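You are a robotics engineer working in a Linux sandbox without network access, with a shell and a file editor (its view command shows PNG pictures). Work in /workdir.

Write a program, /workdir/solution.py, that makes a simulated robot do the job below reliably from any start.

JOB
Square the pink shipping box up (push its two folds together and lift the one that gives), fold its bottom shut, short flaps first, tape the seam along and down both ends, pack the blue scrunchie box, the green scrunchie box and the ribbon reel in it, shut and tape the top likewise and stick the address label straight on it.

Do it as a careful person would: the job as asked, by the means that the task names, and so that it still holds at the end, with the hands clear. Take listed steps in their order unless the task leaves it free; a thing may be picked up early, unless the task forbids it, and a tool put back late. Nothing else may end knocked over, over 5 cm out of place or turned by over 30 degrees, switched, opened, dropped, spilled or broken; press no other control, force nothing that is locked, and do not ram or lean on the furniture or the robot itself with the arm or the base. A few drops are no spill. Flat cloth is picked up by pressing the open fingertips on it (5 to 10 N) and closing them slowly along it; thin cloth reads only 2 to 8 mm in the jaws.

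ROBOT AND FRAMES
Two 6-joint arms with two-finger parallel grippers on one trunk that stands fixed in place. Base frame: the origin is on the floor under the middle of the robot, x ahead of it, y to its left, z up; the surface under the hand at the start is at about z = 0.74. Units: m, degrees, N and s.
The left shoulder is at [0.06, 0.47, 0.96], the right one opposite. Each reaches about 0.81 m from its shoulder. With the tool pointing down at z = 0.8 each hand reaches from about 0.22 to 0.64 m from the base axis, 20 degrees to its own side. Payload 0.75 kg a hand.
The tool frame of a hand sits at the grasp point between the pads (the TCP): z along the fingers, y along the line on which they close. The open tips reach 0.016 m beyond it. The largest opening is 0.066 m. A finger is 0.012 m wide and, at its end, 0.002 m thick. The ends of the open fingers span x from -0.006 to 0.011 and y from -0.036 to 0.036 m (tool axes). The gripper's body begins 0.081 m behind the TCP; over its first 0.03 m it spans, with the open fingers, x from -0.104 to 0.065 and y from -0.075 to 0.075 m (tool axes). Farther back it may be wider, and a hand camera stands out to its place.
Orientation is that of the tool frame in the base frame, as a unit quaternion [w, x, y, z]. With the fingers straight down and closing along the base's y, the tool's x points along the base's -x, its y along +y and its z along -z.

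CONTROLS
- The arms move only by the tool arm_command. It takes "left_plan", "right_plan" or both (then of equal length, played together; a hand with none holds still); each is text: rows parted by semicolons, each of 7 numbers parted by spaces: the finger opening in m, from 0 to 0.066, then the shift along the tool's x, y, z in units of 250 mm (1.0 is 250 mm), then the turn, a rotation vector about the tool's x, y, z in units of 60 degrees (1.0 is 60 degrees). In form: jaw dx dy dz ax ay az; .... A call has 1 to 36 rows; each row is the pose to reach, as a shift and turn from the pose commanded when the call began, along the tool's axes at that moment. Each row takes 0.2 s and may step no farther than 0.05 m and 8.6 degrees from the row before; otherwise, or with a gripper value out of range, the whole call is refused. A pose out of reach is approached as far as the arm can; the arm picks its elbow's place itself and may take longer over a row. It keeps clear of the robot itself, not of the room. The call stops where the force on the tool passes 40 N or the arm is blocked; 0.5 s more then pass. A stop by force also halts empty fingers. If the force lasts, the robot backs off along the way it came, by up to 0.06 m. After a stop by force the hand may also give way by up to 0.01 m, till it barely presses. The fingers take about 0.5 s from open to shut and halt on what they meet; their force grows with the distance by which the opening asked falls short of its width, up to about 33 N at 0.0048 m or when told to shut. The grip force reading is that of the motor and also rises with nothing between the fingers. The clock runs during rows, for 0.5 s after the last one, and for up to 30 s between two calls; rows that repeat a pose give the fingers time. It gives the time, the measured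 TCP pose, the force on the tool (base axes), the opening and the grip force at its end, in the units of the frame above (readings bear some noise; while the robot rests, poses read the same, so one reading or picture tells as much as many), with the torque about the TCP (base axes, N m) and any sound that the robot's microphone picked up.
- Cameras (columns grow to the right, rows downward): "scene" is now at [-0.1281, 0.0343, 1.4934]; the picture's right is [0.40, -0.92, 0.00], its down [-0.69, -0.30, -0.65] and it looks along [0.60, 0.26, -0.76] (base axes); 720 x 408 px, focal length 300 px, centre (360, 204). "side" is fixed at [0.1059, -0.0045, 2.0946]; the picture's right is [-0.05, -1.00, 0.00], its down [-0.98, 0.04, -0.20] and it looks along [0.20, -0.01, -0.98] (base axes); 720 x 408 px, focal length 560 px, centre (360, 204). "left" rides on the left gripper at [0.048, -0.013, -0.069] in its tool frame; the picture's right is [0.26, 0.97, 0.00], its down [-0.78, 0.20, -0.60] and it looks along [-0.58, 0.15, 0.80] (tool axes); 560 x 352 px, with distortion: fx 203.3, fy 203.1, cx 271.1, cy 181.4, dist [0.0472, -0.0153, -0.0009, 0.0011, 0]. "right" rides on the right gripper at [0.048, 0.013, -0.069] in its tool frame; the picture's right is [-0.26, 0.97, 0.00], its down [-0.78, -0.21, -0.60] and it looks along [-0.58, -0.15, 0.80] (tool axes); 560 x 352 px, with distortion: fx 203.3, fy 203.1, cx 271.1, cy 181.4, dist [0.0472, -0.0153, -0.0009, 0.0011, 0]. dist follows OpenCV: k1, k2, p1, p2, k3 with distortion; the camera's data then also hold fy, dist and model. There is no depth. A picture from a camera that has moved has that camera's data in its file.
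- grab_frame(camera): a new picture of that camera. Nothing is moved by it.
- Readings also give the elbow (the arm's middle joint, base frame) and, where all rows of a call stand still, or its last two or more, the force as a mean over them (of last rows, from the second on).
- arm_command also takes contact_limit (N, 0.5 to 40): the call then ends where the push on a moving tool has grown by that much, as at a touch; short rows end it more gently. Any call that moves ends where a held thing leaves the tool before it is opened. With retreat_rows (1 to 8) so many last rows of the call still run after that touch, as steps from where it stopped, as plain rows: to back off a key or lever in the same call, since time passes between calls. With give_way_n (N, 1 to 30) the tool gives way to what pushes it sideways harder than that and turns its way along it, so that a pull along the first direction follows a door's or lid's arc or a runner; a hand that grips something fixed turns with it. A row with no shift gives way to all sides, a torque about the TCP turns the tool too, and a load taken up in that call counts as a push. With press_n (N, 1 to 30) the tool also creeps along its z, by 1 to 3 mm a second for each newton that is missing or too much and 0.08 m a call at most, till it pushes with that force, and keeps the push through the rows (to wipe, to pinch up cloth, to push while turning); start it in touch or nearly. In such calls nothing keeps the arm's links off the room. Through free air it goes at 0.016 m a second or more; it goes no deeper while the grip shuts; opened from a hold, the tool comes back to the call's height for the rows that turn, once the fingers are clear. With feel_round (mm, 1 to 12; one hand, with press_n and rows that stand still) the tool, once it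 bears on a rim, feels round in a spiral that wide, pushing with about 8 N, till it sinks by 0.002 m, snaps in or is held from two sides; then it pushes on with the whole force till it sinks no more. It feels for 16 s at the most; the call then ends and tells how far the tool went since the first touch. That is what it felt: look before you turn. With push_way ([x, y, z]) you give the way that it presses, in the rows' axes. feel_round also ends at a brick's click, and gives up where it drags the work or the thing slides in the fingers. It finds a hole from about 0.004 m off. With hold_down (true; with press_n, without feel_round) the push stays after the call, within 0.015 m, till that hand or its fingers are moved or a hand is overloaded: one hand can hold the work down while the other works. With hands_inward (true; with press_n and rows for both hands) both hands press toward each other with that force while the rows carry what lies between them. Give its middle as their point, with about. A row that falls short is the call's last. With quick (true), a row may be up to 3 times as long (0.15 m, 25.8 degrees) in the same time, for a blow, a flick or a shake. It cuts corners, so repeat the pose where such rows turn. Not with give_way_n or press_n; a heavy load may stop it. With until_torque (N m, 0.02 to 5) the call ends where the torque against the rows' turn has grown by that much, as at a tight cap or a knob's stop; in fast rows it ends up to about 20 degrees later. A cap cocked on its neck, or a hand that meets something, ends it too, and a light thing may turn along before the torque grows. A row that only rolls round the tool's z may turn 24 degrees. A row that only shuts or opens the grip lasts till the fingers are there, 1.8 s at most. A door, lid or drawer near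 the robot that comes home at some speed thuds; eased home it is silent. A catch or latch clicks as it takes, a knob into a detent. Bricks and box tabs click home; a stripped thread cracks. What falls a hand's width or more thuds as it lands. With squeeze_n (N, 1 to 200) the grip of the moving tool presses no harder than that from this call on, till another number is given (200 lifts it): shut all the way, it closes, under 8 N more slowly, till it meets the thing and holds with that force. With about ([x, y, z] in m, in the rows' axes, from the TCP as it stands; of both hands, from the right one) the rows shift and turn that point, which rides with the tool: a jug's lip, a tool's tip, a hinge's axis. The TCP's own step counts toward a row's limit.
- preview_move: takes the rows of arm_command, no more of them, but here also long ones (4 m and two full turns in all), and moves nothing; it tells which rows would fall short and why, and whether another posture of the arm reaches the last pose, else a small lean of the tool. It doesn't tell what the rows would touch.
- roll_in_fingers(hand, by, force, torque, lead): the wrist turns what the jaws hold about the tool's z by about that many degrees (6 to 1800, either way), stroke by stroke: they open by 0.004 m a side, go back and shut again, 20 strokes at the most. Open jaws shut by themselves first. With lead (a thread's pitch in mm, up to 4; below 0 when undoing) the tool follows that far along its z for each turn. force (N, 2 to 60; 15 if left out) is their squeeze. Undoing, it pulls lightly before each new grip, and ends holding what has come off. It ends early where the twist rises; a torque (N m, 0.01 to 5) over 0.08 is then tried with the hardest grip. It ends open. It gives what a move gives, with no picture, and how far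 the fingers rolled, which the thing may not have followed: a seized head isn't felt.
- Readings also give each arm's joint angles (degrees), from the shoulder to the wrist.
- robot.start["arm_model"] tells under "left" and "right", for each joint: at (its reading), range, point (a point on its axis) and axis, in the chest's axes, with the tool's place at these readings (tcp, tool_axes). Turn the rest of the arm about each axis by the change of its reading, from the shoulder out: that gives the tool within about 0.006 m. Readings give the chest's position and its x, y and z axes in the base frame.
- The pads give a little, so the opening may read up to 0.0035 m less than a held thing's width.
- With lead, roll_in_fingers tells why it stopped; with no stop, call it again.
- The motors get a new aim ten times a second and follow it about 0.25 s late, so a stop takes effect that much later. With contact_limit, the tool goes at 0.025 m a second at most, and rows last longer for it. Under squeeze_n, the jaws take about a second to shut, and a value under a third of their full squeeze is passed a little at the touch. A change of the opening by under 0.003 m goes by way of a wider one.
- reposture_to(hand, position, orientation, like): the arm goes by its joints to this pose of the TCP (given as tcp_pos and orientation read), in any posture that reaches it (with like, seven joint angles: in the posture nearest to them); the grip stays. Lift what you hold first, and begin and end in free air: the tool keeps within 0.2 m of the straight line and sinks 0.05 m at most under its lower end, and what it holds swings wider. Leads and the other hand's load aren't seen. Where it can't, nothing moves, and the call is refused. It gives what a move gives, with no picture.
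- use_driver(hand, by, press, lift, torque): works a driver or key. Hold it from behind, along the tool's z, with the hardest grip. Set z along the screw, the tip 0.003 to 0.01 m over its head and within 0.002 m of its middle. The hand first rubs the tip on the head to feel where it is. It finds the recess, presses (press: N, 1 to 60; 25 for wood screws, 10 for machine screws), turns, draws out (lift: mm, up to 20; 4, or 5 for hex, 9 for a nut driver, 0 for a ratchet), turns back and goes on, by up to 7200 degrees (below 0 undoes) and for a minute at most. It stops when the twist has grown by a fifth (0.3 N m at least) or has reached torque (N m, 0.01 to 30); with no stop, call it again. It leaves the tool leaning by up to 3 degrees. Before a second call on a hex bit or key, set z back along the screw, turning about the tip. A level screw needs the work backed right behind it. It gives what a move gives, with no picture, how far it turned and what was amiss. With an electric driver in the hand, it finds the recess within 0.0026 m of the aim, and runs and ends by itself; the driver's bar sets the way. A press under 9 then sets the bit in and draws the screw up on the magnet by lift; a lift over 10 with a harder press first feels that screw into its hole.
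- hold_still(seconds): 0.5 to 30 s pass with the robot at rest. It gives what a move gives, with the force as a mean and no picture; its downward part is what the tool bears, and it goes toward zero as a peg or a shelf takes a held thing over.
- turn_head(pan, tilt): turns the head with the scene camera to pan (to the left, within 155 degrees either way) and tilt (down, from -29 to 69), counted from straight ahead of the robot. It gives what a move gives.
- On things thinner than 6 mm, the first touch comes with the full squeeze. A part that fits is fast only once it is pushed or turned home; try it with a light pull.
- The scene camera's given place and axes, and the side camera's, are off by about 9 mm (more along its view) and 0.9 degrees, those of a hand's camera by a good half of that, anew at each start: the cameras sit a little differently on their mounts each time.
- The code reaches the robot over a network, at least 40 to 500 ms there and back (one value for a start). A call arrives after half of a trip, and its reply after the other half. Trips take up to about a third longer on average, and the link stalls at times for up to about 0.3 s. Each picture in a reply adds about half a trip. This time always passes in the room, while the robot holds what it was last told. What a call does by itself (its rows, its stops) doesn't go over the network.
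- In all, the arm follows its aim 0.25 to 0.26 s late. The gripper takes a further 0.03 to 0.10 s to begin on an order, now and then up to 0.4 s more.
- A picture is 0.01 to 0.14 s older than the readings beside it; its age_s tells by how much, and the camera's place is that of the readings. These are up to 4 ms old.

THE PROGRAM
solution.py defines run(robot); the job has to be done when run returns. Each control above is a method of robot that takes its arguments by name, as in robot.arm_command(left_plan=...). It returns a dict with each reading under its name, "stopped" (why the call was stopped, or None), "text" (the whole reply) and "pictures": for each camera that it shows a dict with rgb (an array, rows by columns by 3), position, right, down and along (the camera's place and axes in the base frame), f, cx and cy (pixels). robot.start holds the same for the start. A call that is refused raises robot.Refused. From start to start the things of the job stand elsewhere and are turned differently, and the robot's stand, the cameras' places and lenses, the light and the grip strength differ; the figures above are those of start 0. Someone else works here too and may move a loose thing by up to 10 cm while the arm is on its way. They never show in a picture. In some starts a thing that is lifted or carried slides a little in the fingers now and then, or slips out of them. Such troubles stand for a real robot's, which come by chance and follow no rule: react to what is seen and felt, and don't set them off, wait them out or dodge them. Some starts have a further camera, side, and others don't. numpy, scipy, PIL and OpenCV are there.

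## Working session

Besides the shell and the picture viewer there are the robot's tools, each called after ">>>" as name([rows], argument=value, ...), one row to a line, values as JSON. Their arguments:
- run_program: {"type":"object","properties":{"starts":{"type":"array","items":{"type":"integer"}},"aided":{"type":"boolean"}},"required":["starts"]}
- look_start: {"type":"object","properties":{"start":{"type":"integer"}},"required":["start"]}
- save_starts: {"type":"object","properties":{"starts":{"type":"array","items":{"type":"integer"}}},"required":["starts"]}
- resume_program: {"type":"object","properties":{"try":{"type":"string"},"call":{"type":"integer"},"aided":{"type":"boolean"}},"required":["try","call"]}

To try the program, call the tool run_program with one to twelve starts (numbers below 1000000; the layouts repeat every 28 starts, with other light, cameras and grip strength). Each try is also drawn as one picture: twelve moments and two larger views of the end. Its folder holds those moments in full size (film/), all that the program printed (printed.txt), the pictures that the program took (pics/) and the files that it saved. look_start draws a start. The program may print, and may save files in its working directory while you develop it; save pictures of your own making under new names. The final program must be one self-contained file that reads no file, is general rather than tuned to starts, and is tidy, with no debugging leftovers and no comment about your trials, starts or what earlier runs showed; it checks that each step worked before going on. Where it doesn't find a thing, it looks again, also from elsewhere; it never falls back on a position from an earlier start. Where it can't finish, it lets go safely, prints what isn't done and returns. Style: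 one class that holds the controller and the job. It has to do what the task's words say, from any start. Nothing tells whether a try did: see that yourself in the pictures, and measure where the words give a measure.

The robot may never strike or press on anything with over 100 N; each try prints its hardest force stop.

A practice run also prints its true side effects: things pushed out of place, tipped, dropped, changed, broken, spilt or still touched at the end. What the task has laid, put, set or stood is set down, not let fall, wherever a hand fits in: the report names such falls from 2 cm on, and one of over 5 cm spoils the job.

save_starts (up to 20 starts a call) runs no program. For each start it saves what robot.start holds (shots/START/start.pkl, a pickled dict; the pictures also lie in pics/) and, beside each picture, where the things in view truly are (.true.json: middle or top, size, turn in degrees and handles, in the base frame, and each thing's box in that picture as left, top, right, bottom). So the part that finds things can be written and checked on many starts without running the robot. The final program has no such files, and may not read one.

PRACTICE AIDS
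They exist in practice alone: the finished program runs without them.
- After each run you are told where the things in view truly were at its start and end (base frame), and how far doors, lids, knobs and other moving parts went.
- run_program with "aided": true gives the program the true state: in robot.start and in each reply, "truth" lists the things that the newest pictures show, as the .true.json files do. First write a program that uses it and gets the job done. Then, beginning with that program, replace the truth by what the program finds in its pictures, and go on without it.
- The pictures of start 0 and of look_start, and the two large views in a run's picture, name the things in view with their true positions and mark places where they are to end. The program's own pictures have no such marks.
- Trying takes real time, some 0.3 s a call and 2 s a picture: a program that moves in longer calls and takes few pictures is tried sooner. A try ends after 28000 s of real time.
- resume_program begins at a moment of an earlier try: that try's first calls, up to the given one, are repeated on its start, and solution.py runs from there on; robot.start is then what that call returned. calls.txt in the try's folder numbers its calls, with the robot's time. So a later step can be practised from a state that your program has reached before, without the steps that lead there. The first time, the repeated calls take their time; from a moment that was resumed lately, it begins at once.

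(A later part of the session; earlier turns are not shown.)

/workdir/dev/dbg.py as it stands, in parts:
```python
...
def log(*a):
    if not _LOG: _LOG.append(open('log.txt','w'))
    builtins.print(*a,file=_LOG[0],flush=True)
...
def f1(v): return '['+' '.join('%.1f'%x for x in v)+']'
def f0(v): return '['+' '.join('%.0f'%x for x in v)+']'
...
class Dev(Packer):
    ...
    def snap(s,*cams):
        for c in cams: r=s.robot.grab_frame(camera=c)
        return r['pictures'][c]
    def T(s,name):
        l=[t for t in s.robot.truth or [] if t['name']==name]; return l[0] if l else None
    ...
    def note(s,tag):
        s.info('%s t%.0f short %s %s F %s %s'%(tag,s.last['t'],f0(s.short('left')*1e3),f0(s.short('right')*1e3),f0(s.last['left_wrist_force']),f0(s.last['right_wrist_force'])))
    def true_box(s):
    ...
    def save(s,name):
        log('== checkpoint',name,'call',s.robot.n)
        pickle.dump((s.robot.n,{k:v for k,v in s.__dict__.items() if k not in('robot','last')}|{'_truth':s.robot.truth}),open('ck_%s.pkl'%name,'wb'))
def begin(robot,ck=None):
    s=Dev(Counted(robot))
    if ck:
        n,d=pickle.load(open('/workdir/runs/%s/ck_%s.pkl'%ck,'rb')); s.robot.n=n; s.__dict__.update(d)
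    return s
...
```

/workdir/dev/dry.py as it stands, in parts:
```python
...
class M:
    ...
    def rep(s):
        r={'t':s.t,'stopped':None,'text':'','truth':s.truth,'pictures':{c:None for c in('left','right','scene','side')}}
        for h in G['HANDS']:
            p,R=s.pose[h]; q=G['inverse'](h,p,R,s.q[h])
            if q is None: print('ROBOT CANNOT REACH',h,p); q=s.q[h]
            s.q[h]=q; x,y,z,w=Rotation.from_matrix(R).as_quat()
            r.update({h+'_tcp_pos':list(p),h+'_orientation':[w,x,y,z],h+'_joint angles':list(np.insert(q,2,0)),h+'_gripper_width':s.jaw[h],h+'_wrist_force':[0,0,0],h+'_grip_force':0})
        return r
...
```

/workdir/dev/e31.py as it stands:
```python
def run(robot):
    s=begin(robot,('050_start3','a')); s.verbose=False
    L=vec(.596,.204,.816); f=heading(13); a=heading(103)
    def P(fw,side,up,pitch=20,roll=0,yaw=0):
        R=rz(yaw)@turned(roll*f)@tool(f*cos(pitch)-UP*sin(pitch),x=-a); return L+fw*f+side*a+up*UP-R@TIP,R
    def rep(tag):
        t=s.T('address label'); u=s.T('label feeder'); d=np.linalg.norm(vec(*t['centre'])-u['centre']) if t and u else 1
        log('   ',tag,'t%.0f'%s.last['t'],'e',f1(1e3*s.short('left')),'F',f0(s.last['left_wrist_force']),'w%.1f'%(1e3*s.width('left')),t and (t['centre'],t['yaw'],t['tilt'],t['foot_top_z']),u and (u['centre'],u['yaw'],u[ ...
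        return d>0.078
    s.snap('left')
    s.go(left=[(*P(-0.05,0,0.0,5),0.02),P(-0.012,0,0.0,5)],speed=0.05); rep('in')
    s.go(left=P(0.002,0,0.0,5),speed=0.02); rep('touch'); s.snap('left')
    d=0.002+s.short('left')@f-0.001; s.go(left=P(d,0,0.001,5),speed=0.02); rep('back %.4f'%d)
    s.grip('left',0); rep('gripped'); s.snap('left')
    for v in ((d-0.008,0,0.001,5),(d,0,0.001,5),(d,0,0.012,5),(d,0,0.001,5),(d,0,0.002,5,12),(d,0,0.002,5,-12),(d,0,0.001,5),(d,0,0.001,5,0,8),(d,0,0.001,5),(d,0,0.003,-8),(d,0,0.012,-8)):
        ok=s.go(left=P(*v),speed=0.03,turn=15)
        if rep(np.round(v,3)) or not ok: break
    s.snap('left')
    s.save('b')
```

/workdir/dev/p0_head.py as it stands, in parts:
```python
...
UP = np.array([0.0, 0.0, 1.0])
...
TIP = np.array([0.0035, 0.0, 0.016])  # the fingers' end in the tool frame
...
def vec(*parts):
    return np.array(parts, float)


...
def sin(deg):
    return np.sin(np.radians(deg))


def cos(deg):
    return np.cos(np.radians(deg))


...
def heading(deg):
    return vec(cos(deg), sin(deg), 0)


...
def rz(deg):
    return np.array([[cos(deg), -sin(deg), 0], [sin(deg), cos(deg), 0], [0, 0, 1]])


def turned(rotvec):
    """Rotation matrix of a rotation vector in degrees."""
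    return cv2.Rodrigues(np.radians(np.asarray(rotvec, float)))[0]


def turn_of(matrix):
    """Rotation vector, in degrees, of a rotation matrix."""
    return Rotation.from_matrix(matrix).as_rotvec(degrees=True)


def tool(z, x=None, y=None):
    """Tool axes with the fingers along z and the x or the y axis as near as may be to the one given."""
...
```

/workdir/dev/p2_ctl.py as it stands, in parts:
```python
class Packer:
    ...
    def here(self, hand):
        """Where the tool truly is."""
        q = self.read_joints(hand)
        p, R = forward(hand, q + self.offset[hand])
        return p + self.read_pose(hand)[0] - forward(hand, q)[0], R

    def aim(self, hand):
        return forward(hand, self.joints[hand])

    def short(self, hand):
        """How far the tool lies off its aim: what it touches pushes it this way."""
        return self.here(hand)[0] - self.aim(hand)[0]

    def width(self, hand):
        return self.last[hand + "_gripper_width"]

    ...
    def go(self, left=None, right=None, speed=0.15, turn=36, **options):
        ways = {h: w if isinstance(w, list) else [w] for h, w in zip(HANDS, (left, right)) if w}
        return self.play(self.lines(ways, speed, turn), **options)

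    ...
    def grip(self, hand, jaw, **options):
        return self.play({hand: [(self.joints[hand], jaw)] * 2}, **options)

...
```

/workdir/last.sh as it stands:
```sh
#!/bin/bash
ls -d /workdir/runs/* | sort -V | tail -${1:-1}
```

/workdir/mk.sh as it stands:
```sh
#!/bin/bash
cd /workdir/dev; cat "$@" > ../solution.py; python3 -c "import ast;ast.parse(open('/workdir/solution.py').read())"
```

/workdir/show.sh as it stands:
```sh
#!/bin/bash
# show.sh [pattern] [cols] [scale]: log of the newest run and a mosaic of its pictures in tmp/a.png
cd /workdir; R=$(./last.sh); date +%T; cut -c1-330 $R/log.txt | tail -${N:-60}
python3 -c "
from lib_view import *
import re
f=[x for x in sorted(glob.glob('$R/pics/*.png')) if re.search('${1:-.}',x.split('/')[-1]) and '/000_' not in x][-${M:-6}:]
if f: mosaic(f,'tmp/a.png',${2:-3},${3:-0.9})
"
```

View /workdir/tmp/a.png

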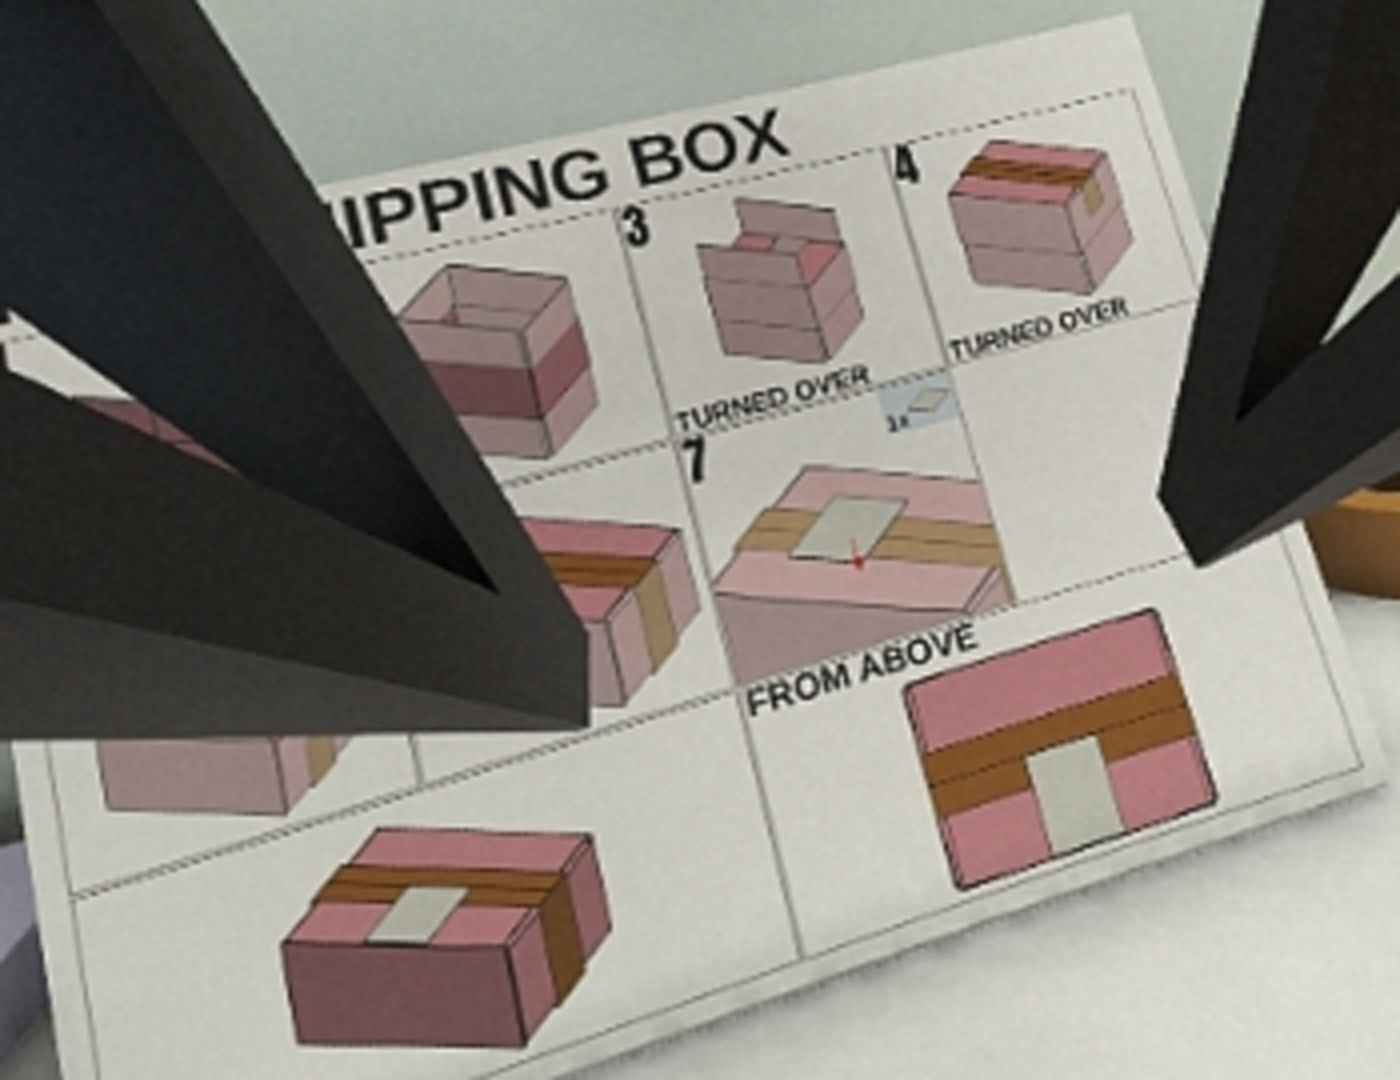

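```bash
cd /workdir/dev; cat > e32.py <<'E'
def run(robot):
    s=begin(robot,('050_start3','a')); s.verbose=False
    f=heading(13); a=heading(103)
    def P(fw,side,up,pitch=20,roll=0,yaw=0):
        R=rz(yaw)@turned(roll*f)@tool(f*cos(pitch)-UP*sin(pitch),x=-a); return L+fw*f+side*a+up*UP-R@TIP,R
    def rep(tag):
        t=s.T('address label'); u=s.T('label feeder'); d=np.linalg.norm(vec(*t['centre'])-u['centre']) if t and u else 1
        log('   ',tag,'t%.0f'%s.last['t'],'e',f1(1e3*s.short('left')),'F',f0(s.last['left_wrist_force']),'w%.1f'%(1e3*s.width('left')),t and (t['centre'],t['yaw'],t['tilt'],t['foot_top_z']),u and (u['centre'],u['yaw'],u['tilt']),'%.3f'%d,[l[:40] for l in s.last['text'].split('\n') if 'heard' in l or 'stopped' in l])
        return d>0.069 or t['tilt']>u['tilt']+3
    L=vec(.596,.204,.816)
    s.snap('left')
    s.go(left=[(*P(-0.05,0,0.0,5),0.02),P(-0.014,0,0.0,5)],speed=0.05); rep('in')
    done=False
    for d in(-0.010,-0.008,-0.006,-0.004):
        s.go(left=P(d,0,0.0,5),speed=0.02); s.grip('left',0); rep('gripped %.3f'%d)
        if s.width('left')>0.002: break
        s.go(left=P(d-0.006,0,0.0,5),speed=0.03); done=rep('pull')
        if done: break
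        s.go(left=P(d,0,0.0,5),speed=0.03); s.grip('left',0.02); L[:2]=s.T('address label')['centre'][:2]
    if not done:
        d=-0.016
        s.grip('left',0.02); s.go(left=P(d,0,0.002,12),speed=0.03); s.grip('left',0); rep('again')
        for v in ((d,0,0.002,12,15),(d,0,0.002,12,30),(d-0.006,0,0.008,12,30),(d,0,0.002,12,0),(d,0,0.002,12,0,15),(d,0,0.002,12,0,0),(d+0.008,0,0.002,12,0,0)):
            ok=s.go(left=P(*v),speed=0.03,turn=15)
            done=rep(str(v))
            if v[4]==30: s.snap('left')
            if done or not ok: break
    s.snap('left')
    s.save('b')
E
../mk.sh p0_head.py p2_ctl.py p4_job.py dbg.py e32.py; python3 dry.py 050_start3 a | tail -3
```

```text
dry ok, t 32
```

>>> resume_program(try="050_start3", call=287, aided=true)

```text
start 3: the program ran to its end; ended at 609 s after 30 calls; force stops 0; side effects: order label is still touched; picture: runs/056_start3/film.png
truly, at the start (base frame, m): pink shipping box middle [0.402, 0.024, 0.742], turned -85.0 degrees; scrunchie box middle [0.341, 0.204, 0.757], turned -80.0 degrees; pink shipping box inside top [0.36, 0.02, 0.818], turned -85.0 degrees; scrunchie box middle [0.426, 0.267, 0.757], turned -85.0 degrees; ribbon reel middle [0.524, 0.184, 0.753], turned -153.0 degrees; address label middle [0.596, 0.204, 0.816], turned -77.0 degrees; pink shipping box left bottom flap middle [0.317, 0.047, 0.748], turned to 0.0 degrees (shut 90.0, open 0.0); pink shipping box front bottom flap middle [0.316, 0.017, 0.742], turned to 0.0 degrees (shut 90.0, open 0.0); pink shipping box back bottom flap middle [0.328, -0.133, 0.751], turned to 0.0 degrees (shut 90.0, open 0.0); pink shipping box left wall middle [0.399, 0.054, 0.748], turned to 2.0 degrees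 (shut 90.0, open 0.0); pink shipping box back wall middle [0.414, -0.126, 0.751], turned to 178.0 degrees (shut 90.0, open 0.0); pink shipping box left top flap middle [0.481, 0.06, 0.748], turned to 0.0 degrees (shut 90.0, open 0.0); pink shipping box front top flap middle [0.488, 0.031, 0.742], turned to 0.0 degrees (shut 90.0, open 0.0); pink shipping box back top flap middle [0.5, -0.119, 0.751], turned to 0.0 degrees (shut 90.0, open 0.0); label feeder middle [0.647, 0.216, 0.777], turned -77.0 degrees; yellow rag middle [0.543, 0.608, 0.863], its own corners [[0.454, 0.68, 0.863], [0.472, 0.523, 0.863], [0.628, 0.538, 0.866], [0.611, 0.694, 0.863]], 100% lying open
truly, at the end (base frame, m): pink shipping box middle [0.42, -0.114, 0.79], turned -64.0 degrees; address label middle [0.588, 0.205, 0.819], turned -78.0 degrees; label feeder middle [0.64, 0.215, 0.777], turned -79.0 degrees; tissue paper pack middle [0.807, 0.217, 0.754], turned -94.0 degrees; red tape gun middle [0.459, -0.41, 0.769], turned 10.0 degrees; pink shipping box right top flap middle [0.382, -0.213, 0.834], turned to 90.0 degrees (shut 90.0, open 0.0); desk lamp switch middle [0.773, 0.433, 0.882], slid to -0.0 (shut 0.0, open 0.002); pink shipping box right wall middle [0.4, -0.247, 0.79], turned to 87.4 degrees (shut 90.0, open 0.0); shipping box leaflet middle [0.759, -0.101, 0.873], turned -95.0 degrees; pink shipping box left wall middle [0.305, -0.055, 0.79], turned to 87.4 degrees (shut 90.0, open 0.0); pink shipping box back top flap middle [0.319, -0.171, 0.838], turned to 89.9 degrees (shut 90.0, open 0.0); pink shipping box left top flap middle [0.324, -0.088, 0.834], turned to 90.0 degrees (shut 90.0, open 0.0); pink shipping box front top flap middle [0.386, -0.131, 0.838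], turned to 90.3 degrees (shut 90.0, open 0.0); bridge pillar middle [0.442, -0.672, 0.756], turned -90.0 degrees; desk lamp middle [0.701, 0.48, 1.088], turned -90.0 degrees; small gear middle [0.367, -0.672, 0.762], turned -90.0 degrees
truly, parts that move: pink shipping box left bottom flap turns from 90 (shut) to 0 (open) degrees: 0 at the start, 0 to 0 on the way, 0 at the end; pink shipping box front bottom flap turns from 90 (shut) to 0 (open) degrees: 0 at the start, 0 to 0 on the way, 0 at the end; pink shipping box back bottom flap turns from 90 (shut) to 0 (open) degrees: 0 at the start, 0 to 0 on the way, 0 at the end; pink shipping box left wall turns from 90 (shut) to 0 (open) degrees: 2 at the start, 2 to 87.4 on the way, 87.4 at the end; pink shipping box back wall turns from 90 (shut) to 0 (open) degrees: 178 at the start, 178 to 178 on the way, 178 at the end; pink shipping box left top flap turns from 90 (shut) to 0 (open) degrees: 0 at the start, 0 to 90 on the way, 90 at the end; pink shipping box front top flap turns from 90 (shut) to 0 (open) degrees: 0 at the start, 0 to 90.3 on the way, 90.3 at the end; pink shipping box back top flap turns from 90 (shut) to 0 (open) degrees: 0 at the start, 0 to 89.9 on the way, 89.9 at the end
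```

```bash
cd /workdir; ./show.sh left 3 1.0
```

```text
16:35:28
    in t573 e [0.3 -0.9 1.1] F [-8 6 5] w20.0 ([0.596, 0.204, 0.816], -77.0, 0, [0.815, 0.816]) ([0.647, 0.216, 0.777], -77.0, 0) 0.065 []
    gripped -0.010 t576 e [0.6 -1.7 2.1] F [-11 8 8] w0.0 ([0.596, 0.204, 0.816], -77.0, 0, [0.815, 0.817]) ([0.647, 0.216, 0.777], -77.0, 0) 0.065 []
    pull t577 e [4.6 0.8 2.4] F [17 -12 -13] w0.1 ([0.594, 0.204, 0.816], -77.0, 0, [0.815, 0.818]) ([0.646, 0.216, 0.777], -77.0, 0) 0.066 []
    gripped -0.008 t582 e [1.3 -0.7 2.1] F [-5 3 4] w0.3 ([0.594, 0.204, 0.816], -78.0, 0, [0.815, 0.818]) ([0.646, 0.216, 0.777], -78.0, 0) 0.066 []
    pull t583 e [4.3 1.5 2.3] F [21 -10 -12] w0.4 ([0.592, 0.205, 0.816], -79.0, 0, [0.815, 0.818]) ([0.644, 0.215, 0.777], -79.0, 0) 0.066 []
    gripped -0.006 t588 e [-0.0 0.6 2.2] F [4 -2 -2] w0.4 ([0.591, 0.205, 0.817], -79.0, 0, [0.815, 0.818]) ([0.643, 0.215, 0.777], -79.0, 0) 0.066 []
    pull t589 e [4.3 2.8 2.0] F [19 -9 -6] w0.4 ([0.589, 0.206, 0.817], -80.0, 0, [0.815, 0.818]) ([0.642, 0.215, 0.777], -80.0, 0) 0.067 []
    gripped -0.004 t594 e [0.5 -0.7 0.1] F [4 -4 -3] w3.5 ([0.589, 0.206, 0.815], -80.0, 0, [0.815, 0.816]) ([0.642, 0.215, 0.777], -80.0, 0) 0.066 []
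    again t598 e [-0.1 0.0 1.5] F [7 -7 -1] w0.1 ([0.589, 0.206, 0.818], -80.0, 0, [0.815, 0.82]) ([0.641, 0.215, 0.777], -80.0, 0) 0.067 []
    (-0.016, 0, 0.002, 12, 15) t600 e [-0.1 -0.1 1.2] F [-8 7 6] w2.3 ([0.589, 0.206, 0.818], -80.0, 0, [0.815, 0.82]) ([0.641, 0.215, 0.777], -80.0, 0) 0.067 []
    (-0.016, 0, 0.002, 12, 30) t602 e [-0.2 0.5 1.0] F [-5 8 5] w6.0 ([0.589, 0.206, 0.818], -80.0, 0, [0.815, 0.82]) ([0.641, 0.215, 0.777], -80.0, 0) 0.067 []
    (-0.022, 0, 0.008, 12, 30) t603 e [3.0 4.0 -4.0] F [17 -10 -14] w6.2 ([0.587, 0.208, 0.818], -80.0, 0, [0.815, 0.821]) ([0.639, 0.216, 0.777], -80.0, 0) 0.067 []
    (-0.016, 0, 0.002, 12, 0) t607 e [-2.6 2.0 1.2] F [-7 -0 -3] w0.1 ([0.587, 0.208, 0.818], -80.0, 0, [0.815, 0.82]) ([0.639, 0.217, 0.777], -80.0, 0) 0.067 []
    (-0.016, 0, 0.002, 12, 0, 15) t608 e [-1.2 -0.1 0.7] F [-6 8 5] w0.3 ([0.588, 0.205, 0.818], -78.0, 18, [0.807, 0.828]) ([0.64, 0.215, 0.777], -79.0, 0) 0.067 []
== checkpoint b call 317
```

View /workdir/tmp/a.png

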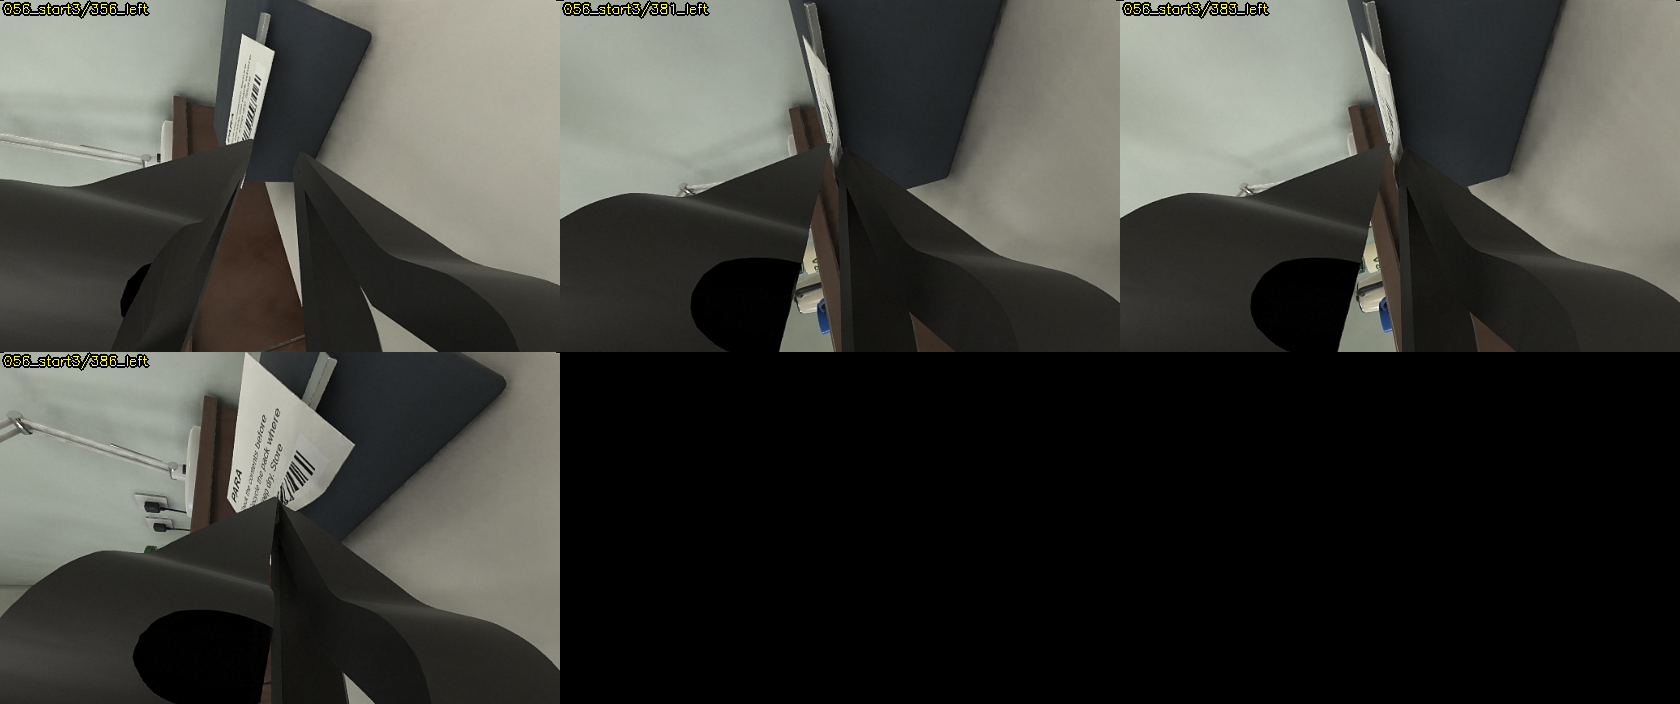

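```bash
cd /workdir/dev; cat > e33.py <<'E'
def run(robot):
    s=begin(robot,('050_start3','a')); s.verbose=False
    f=heading(13); a=heading(103)
    def P(fw,side,up,pitch=20,roll=0,yaw=0):
        R=rz(yaw)@turned(roll*f)@tool(f*cos(pitch)-UP*sin(pitch),x=-a); return L+fw*f+side*a+up*UP-R@TIP,R
    def rep(tag):
        t=s.T('address label'); u=s.T('label feeder'); d=np.linalg.norm(vec(*t['centre'])-u['centre']) if t and u else 1
        log('   ',tag,'t%.0f'%s.last['t'],'e',f1(1e3*s.short('left')),f1(turn_of(s.here('left')[1]@s.aim('left')[1].T)),'F',f0(s.last['left_wrist_force']),s.last['left_torque'],'w%.1f'%(1e3*s.width('left')),t and (t['centre'],t['yaw'],t['tilt'],t['foot_top_z']),u and (u['centre'],u['yaw'],u['tilt']),'%.3f'%d,[l[:40] for l in s.last['text'].split('\n') if 'heard' in l or 'stopped' in l])
        return d>0.069 or t['tilt']>u['tilt']+3 or abs(t['yaw']-u['yaw'])>2
    L=vec(.596,.204,.816)
    s.snap('left'); d=-0.016
    s.go(left=[(*P(-0.05,0,0.002,12),0.02),P(d,0,0.002,12)],speed=0.05); rep('in')
    s.grip('left',0); rep('gripped')
    for yaw in (3,6,9,12,15,20,10,0,-10,-20):
        ok=s.go(left=P(d,0,0.002,12,0,yaw),speed=0.03,turn=15)
        done=rep(yaw)
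        if done or not ok: break
    s.snap('left')
    if done:
        s.go(left=[P(d,0,0.012,12,0,yaw),P(d-0.03,0,0.03,12,0,yaw)],speed=0.03); rep('away'); s.snap('left')
        s.go(left=[P(d-0.08,0,0.06,12,0,0)],speed=0.05); rep('away'); s.snap('left','scene')
    s.save('b')
E
../mk.sh p0_head.py p2_ctl.py p4_job.py dbg.py e33.py; python3 dry.py 050_start3 a | tail -3
```

```text
Traceback (most recent call last):
  File "/workdir/dev/dry.py", line 30, in <module>
    m=M(); G['run'](m); print('dry ok, t %.0f'%m.t)
           ~~~~~~~~^^^
  File "../solution.py", line 539, in run
    s.go(left=[(*P(-0.05,0,0.002,12),0.02),P(d,0,0.002,12)],speed=0.05); rep('in')
                                                                         ~~~^^^^^^
  File "../solution.py", line 535, in rep
    log('   ',tag,'t%.0f'%s.last['t'],'e',f1(1e3*s.short('left')),f1(turn_of(s.here('left')[1]@s.aim('left')[1].T)),'F',f0(s.last['left_wrist_force']),s.last['left_torque'],'w%.1f'%(1e3*s.width('left')),t and (t['centre'],t['yaw'],t['tilt'],t['foot_top_z']),u and (u['centre'],u['yaw'],u['tilt']),'%.3f'%d,[l[:40] for l in s.last['text'].split('\n') if 'heard' in l or 'stopped' in l])
                                                                                                                                                       ~~~~~~^^^^^^^^^^^^^^^
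KeyError: 'left_torque'
```

```bash
cd /workdir/dev; sed -i "s/h+'_grip_force':0}/h+'_grip_force':0,h+'_torque':[0,0,0]}/" dry.py; python3 dry.py 050_start3 a | tail -3
```

```text
dry ok, t 12
```

>>> resume_program(try="050_start3", call=287, aided=true)

```text
start 3: the program ran to its end; ended at 587 s after 15 calls; force stops 0; side effects: order label is still touched; picture: runs/057_start3/film.png
truly, at the start (base frame, m): pink shipping box middle [0.402, 0.024, 0.742], turned -85.0 degrees; scrunchie box middle [0.341, 0.204, 0.757], turned -80.0 degrees; pink shipping box inside top [0.36, 0.02, 0.818], turned -85.0 degrees; scrunchie box middle [0.426, 0.267, 0.757], turned -85.0 degrees; ribbon reel middle [0.524, 0.184, 0.753], turned -153.0 degrees; address label middle [0.596, 0.204, 0.816], turned -77.0 degrees; pink shipping box left bottom flap middle [0.317, 0.047, 0.748], turned to 0.0 degrees (shut 90.0, open 0.0); pink shipping box front bottom flap middle [0.316, 0.017, 0.742], turned to 0.0 degrees (shut 90.0, open 0.0); pink shipping box back bottom flap middle [0.328, -0.133, 0.751], turned to 0.0 degrees (shut 90.0, open 0.0); pink shipping box left wall middle [0.399, 0.054, 0.748], turned to 2.0 degrees (shut 90.0, open 0.0); pink shipping box back wall middle [0.414, -0.126, 0.751], turned to 178.0 degrees (shut 90.0, open 0.0); pink shipping box left top flap middle [0.481, 0.06, 0.748], turned to 0.0 degrees (shut 90.0, open 0.0); pink shipping box front top flap middle [0.488, 0.031, 0.742], turned to 0.0 degrees (shut 90.0, open 0.0); pink shipping box back top flap middle [0.5, -0.119, 0.751], turned to 0.0 degrees (shut 90.0, open 0.0); label feeder middle [0.647, 0.216, 0.777], turned -77.0 degrees; yellow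 rag middle [0.543, 0.608, 0.863], its own corners [[0.454, 0.68, 0.863], [0.472, 0.523, 0.863], [0.628, 0.538, 0.866], [0.611, 0.694, 0.863]], 100% lying open
truly, at the end (base frame, m): pink shipping box middle [0.42, -0.114, 0.79], turned -64.0 degrees; address label middle [0.519, 0.181, 0.873], turned -91.0 degrees; label feeder middle [0.647, 0.216, 0.777], turned -77.0 degrees; red tape gun middle [0.459, -0.41, 0.769], turned 10.0 degrees; pink shipping box left wall middle [0.305, -0.055, 0.79], turned to 87.4 degrees (shut 90.0, open 0.0); pink shipping box left top flap middle [0.324, -0.088, 0.834], turned to 90.0 degrees (shut 90.0, open 0.0); pink shipping box right top flap middle [0.382, -0.213, 0.834], turned to 90.0 degrees (shut 90.0, open 0.0); pink shipping box right wall middle [0.4, -0.247, 0.79], turned to 87.4 degrees (shut 90.0, open 0.0); pink shipping box front top flap middle [0.386, -0.131, 0.838], turned to 90.3 degrees (shut 90.0, open 0.0); tissue paper pack middle [0.807, 0.217, 0.754], turned -94.0 degrees; pink shipping box back top flap middle [0.319, -0.171, 0.838], turned to 89.9 degrees (shut 90.0, open 0.0); bridge pillar middle [0.442, -0.672, 0.756], turned -90.0 degrees; small gear middle [0.367, -0.672, 0.762], turned -90.0 degrees; bridge pillar middle [0.502, -0.672, 0.756], turned -90.0 degrees; desk lamp switch middle [0.773, 0.433, 0.882], slid to -0.0 (shut 0.0, open 0.002); shipping box leaflet middle [0.759, -0.101, 0.873], turned -95.0 degrees
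truly, parts that move: pink shipping box left bottom flap turns from 90 (shut) to 0 (open) degrees: 0 at the start, 0 to 0 on the way, 0 at the end; pink shipping box front bottom flap turns from 90 (shut) to 0 (open) degrees: 0 at the start, 0 to 0 on the way, 0 at the end; pink shipping box back bottom flap turns from 90 (shut) to 0 (open) degrees: 0 at the start, 0 to 0 on the way, 0 at the end; pink shipping box left wall turns from 90 (shut) to 0 (open) degrees: 2 at the start, 2 to 87.4 on the way, 87.4 at the end; pink shipping box back wall turns from 90 (shut) to 0 (open) degrees: 178 at the start, 178 to 178 on the way, 178 at the end; pink shipping box left top flap turns from 90 (shut) to 0 (open) degrees: 0 at the start, 0 to 90 on the way, 90 at the end; pink shipping box front top flap turns from 90 (shut) to 0 (open) degrees: 0 at the start, 0 to 90.3 on the way, 90.3 at the end; pink shipping box back top flap turns from 90 (shut) to 0 (open) degrees: 0 at the start, 0 to 89.9 on the way, 89.9 at the end
```

```bash
cd /workdir; ./show.sh 'left|scene' 3 1.0
```

```text
16:38:05
    in t573 e [0.1 -0.9 1.3] [-0.1 0.2 -0.0] F [-8 6 4] [-0.02, -0.19, 0.27] w20.0 ([0.596, 0.204, 0.816], -77.0, 0, [0.815, 0.816]) ([0.647, 0.216, 0.777], -77.0, 0) 0.065 []
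    gripped t574 e [0.6 -1.2 1.2] [-0.1 0.1 -0.1] F [-6 2 5] [0.05, -0.13, 0.33] w0.0 ([0.596, 0.204, 0.818], -77.0, 0, [0.815, 0.82]) ([0.647, 0.216, 0.777], -77.0, 0) 0.067 []
    3 t575 e [0.3 -1.0 1.4] [0.3 0.1 -0.3] F [-5 7 5] [-0.1, 0.22, -0.51] w0.1 ([0.596, 0.204, 0.818], -77.0, 0, [0.815, 0.82]) ([0.647, 0.216, 0.777], -77.0, 0) 0.067 []
    6 t576 e [0.2 -0.7 1.5] [0.3 0.4 -0.4] F [-5 8 6] [-0.04, 0.24, -0.55] w0.1 ([0.596, 0.204, 0.818], -77.0, 0, [0.815, 0.82]) ([0.647, 0.216, 0.777], -77.0, 0) 0.067 []
    9 t578 e [-0.1 -0.4 1.3] [0.7 0.2 -0.3] F [-5 8 6] [0.11, 0.27, -0.56] w0.1 ([0.596, 0.204, 0.818], -77.0, 0, [0.815, 0.82]) ([0.647, 0.216, 0.777], -77.0, 0) 0.067 []
    12 t579 e [-0.3 -0.3 1.3] [0.7 0.5 -0.1] F [-8 10 7] [0.13, 0.17, -0.6] w0.1 ([0.596, 0.204, 0.818], -77.0, 0, [0.815, 0.82]) ([0.647, 0.216, 0.777], -77.0, 0) 0.067 []
    15 t580 e [-0.4 -0.0 1.3] [1.3 0.5 -0.4] F [-10 12 8] [0.23, 0.15, -0.73] w0.3 ([0.596, 0.204, 0.817], -77.0, 0, [0.815, 0.82]) ([0.647, 0.216, 0.777], -77.0, 0) 0.066 []
    20 t581 e [-0.5 0.1 -0.2] [-0.2 0.3 0.2] F [-7 10 6] [-0.18, 0.06, -0.3] w0.0 ([0.594, 0.205, 0.817], -71.0, 21, [0.805, 0.829]) ([0.647, 0.216, 0.777], -77.0, 0) 0.067 []
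    away t584 e [0.3 -0.2 2.3] [-0.4 0.2 0.3] F [9 -10 -7] [-0.09, 0.12, -0.32] w0.0 ([0.567, 0.198, 0.844], -71.0, 4, [0.84, 0.849]) ([0.647, 0.216, 0.777], -77.0, 0) 0.106 []
    away t586 e [0.2 -0.9 1.2] [-0.3 0.1 0.1] F [6 -8 -7] [0.08, -0.17, 0.21] w0.0 ([0.519, 0.181, 0.873], -91.0, 5, [0.868, 0.879]) ([0.647, 0.216, 0.777], -77.0, 0) 0.164 []
== checkpoint b call 302
```

View /workdir/tmp/a.png

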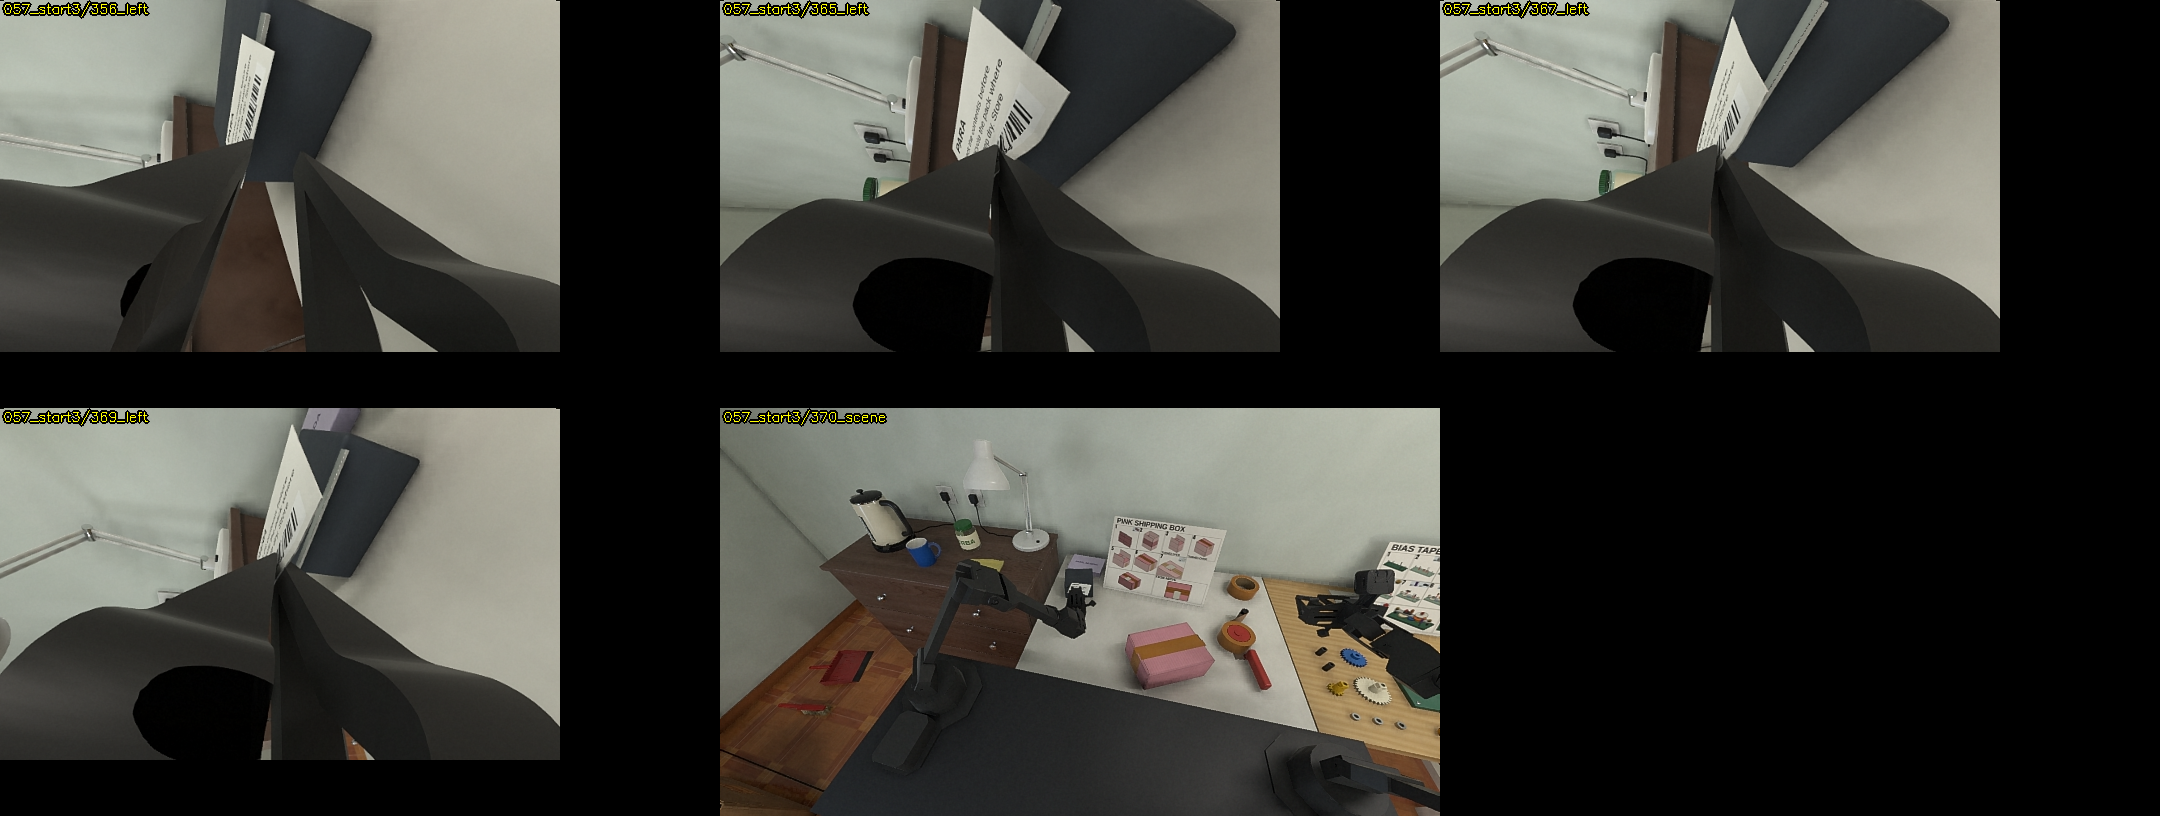

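```bash
cd /workdir/dev
cat > e34.py <<'E'
def run(robot):
    s=begin(robot,('050_start3','a')); s.verbose=False
    f=heading(13); a=heading(103)
    def P(fw,side,up,pitch=20,roll=0,yaw=0):
        R=rz(yaw)@turned(roll*f)@tool(f*cos(pitch)-UP*sin(pitch),x=-a); return L+fw*f+side*a+up*UP-R@TIP,R
    def rep(tag):
        t=s.T('address label'); u=s.T('label feeder'); d=np.linalg.norm(vec(*t['centre'])-u['centre']) if t and u else 1
        log('   ',tag,'t%.0f'%s.last['t'],'e',f1(1e3*s.short('left')),'F',f0(s.last['left_wrist_force']),s.last['left_torque'],'w%.1f'%(1e3*s.width('left')),t and (t['centre'],t['yaw'],t['tilt'],t['foot_top_z']),u and (u['centre'],u['yaw'],u['tilt']),'%.3f'%d,[l[:40] for l in s.last['text'].split('\n') if 'heard' in l or 'stopped' in l])
        return d>0.069 or t['tilt']>u['tilt']+3 or abs(t['yaw']-u['yaw'])>2
    L=vec(.596,.204,.816)
    s.snap('left'); d=-0.016
    for side in (0.026,0.013,-0.026,-0.013):
        s.go(left=[(*P(-0.04,side,0.002,12),0.02),P(d,side,0.002,12)],speed=0.05)
        s.grip('left',0); done=rep('gripped %.3f'%side)
        if not done: s.go(left=P(d-0.006,side,0.005,12),speed=0.03); done=rep('pull')
        if done: break
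        s.go(left=P(d,side,0.002,12),speed=0.03); s.grip('left',0.02); s.go(left=P(-0.04,side,0.002,12),speed=0.05)
        if rep('left'): return
        L[:2]=s.T('address label')['centre'][:2]
    s.snap('left')
    if done:
        s.go(left=[P(d,side,0.012,12),P(d-0.03,side,0.03,12)],speed=0.03); rep('away'); s.snap('left')
    s.save('b')
E
../mk.sh p0_head.py p2_ctl.py p4_job.py dbg.py e34.py; python3 dry.py 050_start3 a | tail -3
```

```text
dry ok, t 26
```

>>> resume_program(try="050_start3", call=287, aided=true)

```text
start 3: the program ran to its end; ended at 606 s after 26 calls; force stops 0; side effects: none; picture: runs/058_start3/film.png
truly, at the start (base frame, m): pink shipping box middle [0.402, 0.024, 0.742], turned -85.0 degrees; scrunchie box middle [0.341, 0.204, 0.757], turned -80.0 degrees; pink shipping box inside top [0.36, 0.02, 0.818], turned -85.0 degrees; scrunchie box middle [0.426, 0.267, 0.757], turned -85.0 degrees; ribbon reel middle [0.524, 0.184, 0.753], turned -153.0 degrees; address label middle [0.596, 0.204, 0.816], turned -77.0 degrees; pink shipping box left bottom flap middle [0.317, 0.047, 0.748], turned to 0.0 degrees (shut 90.0, open 0.0); pink shipping box front bottom flap middle [0.316, 0.017, 0.742], turned to 0.0 degrees (shut 90.0, open 0.0); pink shipping box back bottom flap middle [0.328, -0.133, 0.751], turned to 0.0 degrees (shut 90.0, open 0.0); pink shipping box left wall middle [0.399, 0.054, 0.748], turned to 2.0 degrees (shut 90.0, open 0.0); pink shipping box back wall middle [0.414, -0.126, 0.751], turned to 178.0 degrees (shut 90.0, open 0.0); pink shipping box left top flap middle [0.481, 0.06, 0.748], turned to 0.0 degrees (shut 90.0, open 0.0); pink shipping box front top flap middle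 [0.488, 0.031, 0.742], turned to 0.0 degrees (shut 90.0, open 0.0); pink shipping box back top flap middle [0.5, -0.119, 0.751], turned to 0.0 degrees (shut 90.0, open 0.0); label feeder middle [0.647, 0.216, 0.777], turned -77.0 degrees; yellow rag middle [0.543, 0.608, 0.863], its own corners [[0.454, 0.68, 0.863], [0.472, 0.523, 0.863], [0.628, 0.538, 0.866], [0.611, 0.694, 0.863]], 100% lying open
truly, at the end (base frame, m): pink shipping box middle [0.42, -0.114, 0.79], turned -64.0 degrees; address label middle [0.584, 0.208, 0.815], turned -80.0 degrees; label feeder middle [0.636, 0.217, 0.777], turned -80.0 degrees; tissue paper pack middle [0.807, 0.217, 0.754], turned -94.0 degrees; red tape gun middle [0.459, -0.41, 0.769], turned 10.0 degrees; pink shipping box right top flap middle [0.382, -0.213, 0.834], turned to 90.0 degrees (shut 90.0, open 0.0); pink shipping box right wall middle [0.4, -0.247, 0.79], turned to 87.4 degrees (shut 90.0, open 0.0); pink shipping box left wall middle [0.305, -0.055, 0.79], turned to 87.4 degrees (shut 90.0, open 0.0); pink shipping box left top flap middle [0.324, -0.088, 0.834], turned to 90.0 degrees (shut 90.0, open 0.0); pink shipping box front top flap middle [0.386, -0.131, 0.838], turned to 90.3 degrees (shut 90.0, open 0.0); desk lamp switch middle [0.773, 0.433, 0.882], slid to -0.0 (shut 0.0, open 0.002); shipping box leaflet middle [0.759, -0.101, 0.873], turned -95.0 degrees; pink shipping box back top flap middle [0.319, -0.171, 0.838], turned to 89.9 degrees (shut 90.0, open 0.0); bridge pillar middle [0.442, -0.672, 0.756], turned -90.0 degrees; small gear middle [0.367, -0.672, 0.762], turned -90.0 degrees; bridge pillar middle [0.502, -0.672, 0.756], turned -90.0 degrees
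truly, parts that move: pink shipping box left bottom flap turns from 90 (shut) to 0 (open) degrees: 0 at the start, 0 to 0 on the way, 0 at the end; pink shipping box front bottom flap turns from 90 (shut) to 0 (open) degrees: 0 at the start, 0 to 0 on the way, 0 at the end; pink shipping box back bottom flap turns from 90 (shut) to 0 (open) degrees: 0 at the start, 0 to 0 on the way, 0 at the end; pink shipping box left wall turns from 90 (shut) to 0 (open) degrees: 2 at the start, 2 to 87.4 on the way, 87.4 at the end; pink shipping box back wall turns from 90 (shut) to 0 (open) degrees: 178 at the start, 178 to 178 on the way, 178 at the end; pink shipping box left top flap turns from 90 (shut) to 0 (open) degrees: 0 at the start, 0 to 90 on the way, 90 at the end; pink shipping box front top flap turns from 90 (shut) to 0 (open) degrees: 0 at the start, 0 to 90.3 on the way, 90.3 at the end; pink shipping box back top flap turns from 90 (shut) to 0 (open) degrees: 0 at the start, 0 to 89.9 on the way, 89.9 at the end
```

```bash
cd /workdir; ./show.sh 'left|scene' 3 1.0
```

```text
16:40:54
    gripped 0.026 t575 e [1.2 -1.4 0.8] F [-9 5 7] [-0.08, 0.3, -0.09] w0.0 ([0.596, 0.204, 0.818], -77.0, 0, [0.815, 0.82]) ([0.647, 0.216, 0.777], -77.0, 0) 0.067 []
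    pull t576 e [2.7 1.8 -1.6] F [20 -10 -15] [0.01, 0.16, -0.28] w0.0 ([0.592, 0.205, 0.818], -78.0, 0, [0.815, 0.82]) ([0.643, 0.216, 0.777], -78.0, 0) 0.066 []
    left t580 e [1.4 0.7 1.4] F [6 -6 -7] [-0.03, 0.26, -0.26] w20.0 ([0.591, 0.205, 0.815], -78.0, 0, [0.815, 0.816]) ([0.643, 0.216, 0.777], -78.0, 0) 0.065 []
    gripped 0.013 t583 e [0.2 -1.0 1.1] F [-12 6 8] [0.01, -0.03, -0.1] w0.3 ([0.591, 0.205, 0.817], -78.0, 0, [0.815, 0.82]) ([0.643, 0.216, 0.777], -78.0, 0) 0.067 []
    pull t584 e [2.4 1.6 -1.4] F [18 -9 -13] [-0.02, 0.28, -0.49] w0.3 ([0.588, 0.206, 0.818], -78.0, 0, [0.815, 0.82]) ([0.64, 0.217, 0.777], -78.0, 0) 0.067 []
    left t588 e [0.8 0.9 1.8] F [7 -6 -9] [-0.06, 0.23, -0.24] w20.2 ([0.588, 0.206, 0.815], -78.0, 0, [0.815, 0.816]) ([0.64, 0.217, 0.777], -78.0, 0) 0.065 []
    gripped -0.026 t592 e [-0.9 -0.8 1.0] F [-8 4 7] [0.01, -0.04, -0.1] w0.0 ([0.588, 0.206, 0.817], -78.0, 0, [0.815, 0.82]) ([0.64, 0.217, 0.777], -78.0, 0) 0.067 []
    pull t593 e [1.5 2.5 -1.2] F [16 -9 -11] [-0.04, 0.05, -0.33] w0.0 ([0.586, 0.208, 0.818], -80.0, 0, [0.815, 0.82]) ([0.638, 0.217, 0.777], -80.0, 0) 0.067 []
    left t597 e [0.8 -1.0 1.0] F [8 -7 -7] [-0.02, 0.24, -0.3] w20.0 ([0.586, 0.207, 0.815], -79.0, 0, [0.815, 0.816]) ([0.638, 0.217, 0.777], -79.0, 0) 0.065 []
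    gripped -0.013 t600 e [0.8 -1.0 1.1] F [-8 8 7] [0.01, 0.01, -0.04] w0.3 ([0.586, 0.207, 0.817], -79.0, 0, [0.815, 0.82]) ([0.638, 0.217, 0.777], -79.0, 0) 0.066 []
    pull t602 e [3.6 1.8 -1.3] F [17 -10 -12] [-0.06, 0.31, -0.51] w0.3 ([0.584, 0.208, 0.818], -80.0, 0, [0.815, 0.82]) ([0.636, 0.217, 0.777], -80.0, 0) 0.067 []
    left t606 e [0.6 0.5 1.7] F [8 -6 -9] [-0.05, 0.23, -0.24] w20.2 ([0.584, 0.208, 0.815], -80.0, 0, [0.815, 0.816]) ([0.636, 0.217, 0.777], -80.0, 0) 0.065 []
== checkpoint b call 313
```

```bash
cd /workdir/dev
cat > e35.py <<'E'
def run(robot):
    s=begin(robot,('050_start3','a')); s.verbose=False
    f=heading(13); a=heading(103)
    def P(fw,side,up,pitch=20,roll=0,yaw=0):
        R=rz(yaw)@turned(roll*f)@tool(f*cos(pitch)-UP*sin(pitch),x=-a); return L+fw*f+side*a+up*UP-R@TIP,R
    def rep(tag):
        t=s.T('address label'); u=s.T('label feeder'); d=np.linalg.norm(vec(*t['centre'])-u['centre']) if t and u else 1
        log('   ',tag,'t%.0f'%s.last['t'],'e',f1(1e3*s.short('left')),'F',f0(s.last['left_wrist_force']),s.last['left_torque'],'w%.1f'%(1e3*s.width('left')),t and (t['centre'],t['yaw'],t['tilt'],t['foot_top_z']),u and (u['centre'],u['yaw'],u['tilt']),'%.3f'%d,[l[:40] for l in s.last['text'].split('\n') if 'heard' in l or 'stopped' in l])
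        return d>0.069 or t['tilt']>u['tilt']+3 or abs(t['yaw']-u['yaw'])>2
    L=vec(.596,.204,.816)
    s.snap('left'); d=-0.016
    s.go(left=[(*P(-0.04,0,0.002,12),0.02),P(d,0,0.002,12)],speed=0.05)
    s.grip('left',0); rep('gripped')
    s.go(left=[P(d-0.045,0,0.002,12),P(d-0.045,0,0.002,12),P(d-0.02,0,0.002,12)],speed=0.3); done=rep('tug')
    if not done:
        L[:2]=s.T('address label')['centre'][:2]
        s.go(left=[P(d,0,0.002,12)],speed=0.05); rep('rest')
        for up in(0.045,):
            s.go(left=[P(d,0,up,12),P(d,0,up,12),P(d,0,0.002,12)],speed=0.3); done=rep('flick')
    s.snap('left')
    s.save('b')
E
../mk.sh p0_head.py p2_ctl.py p4_job.py dbg.py e35.py; python3 dry.py 050_start3 a | tail -3
```

```text
dry ok, t 6
```

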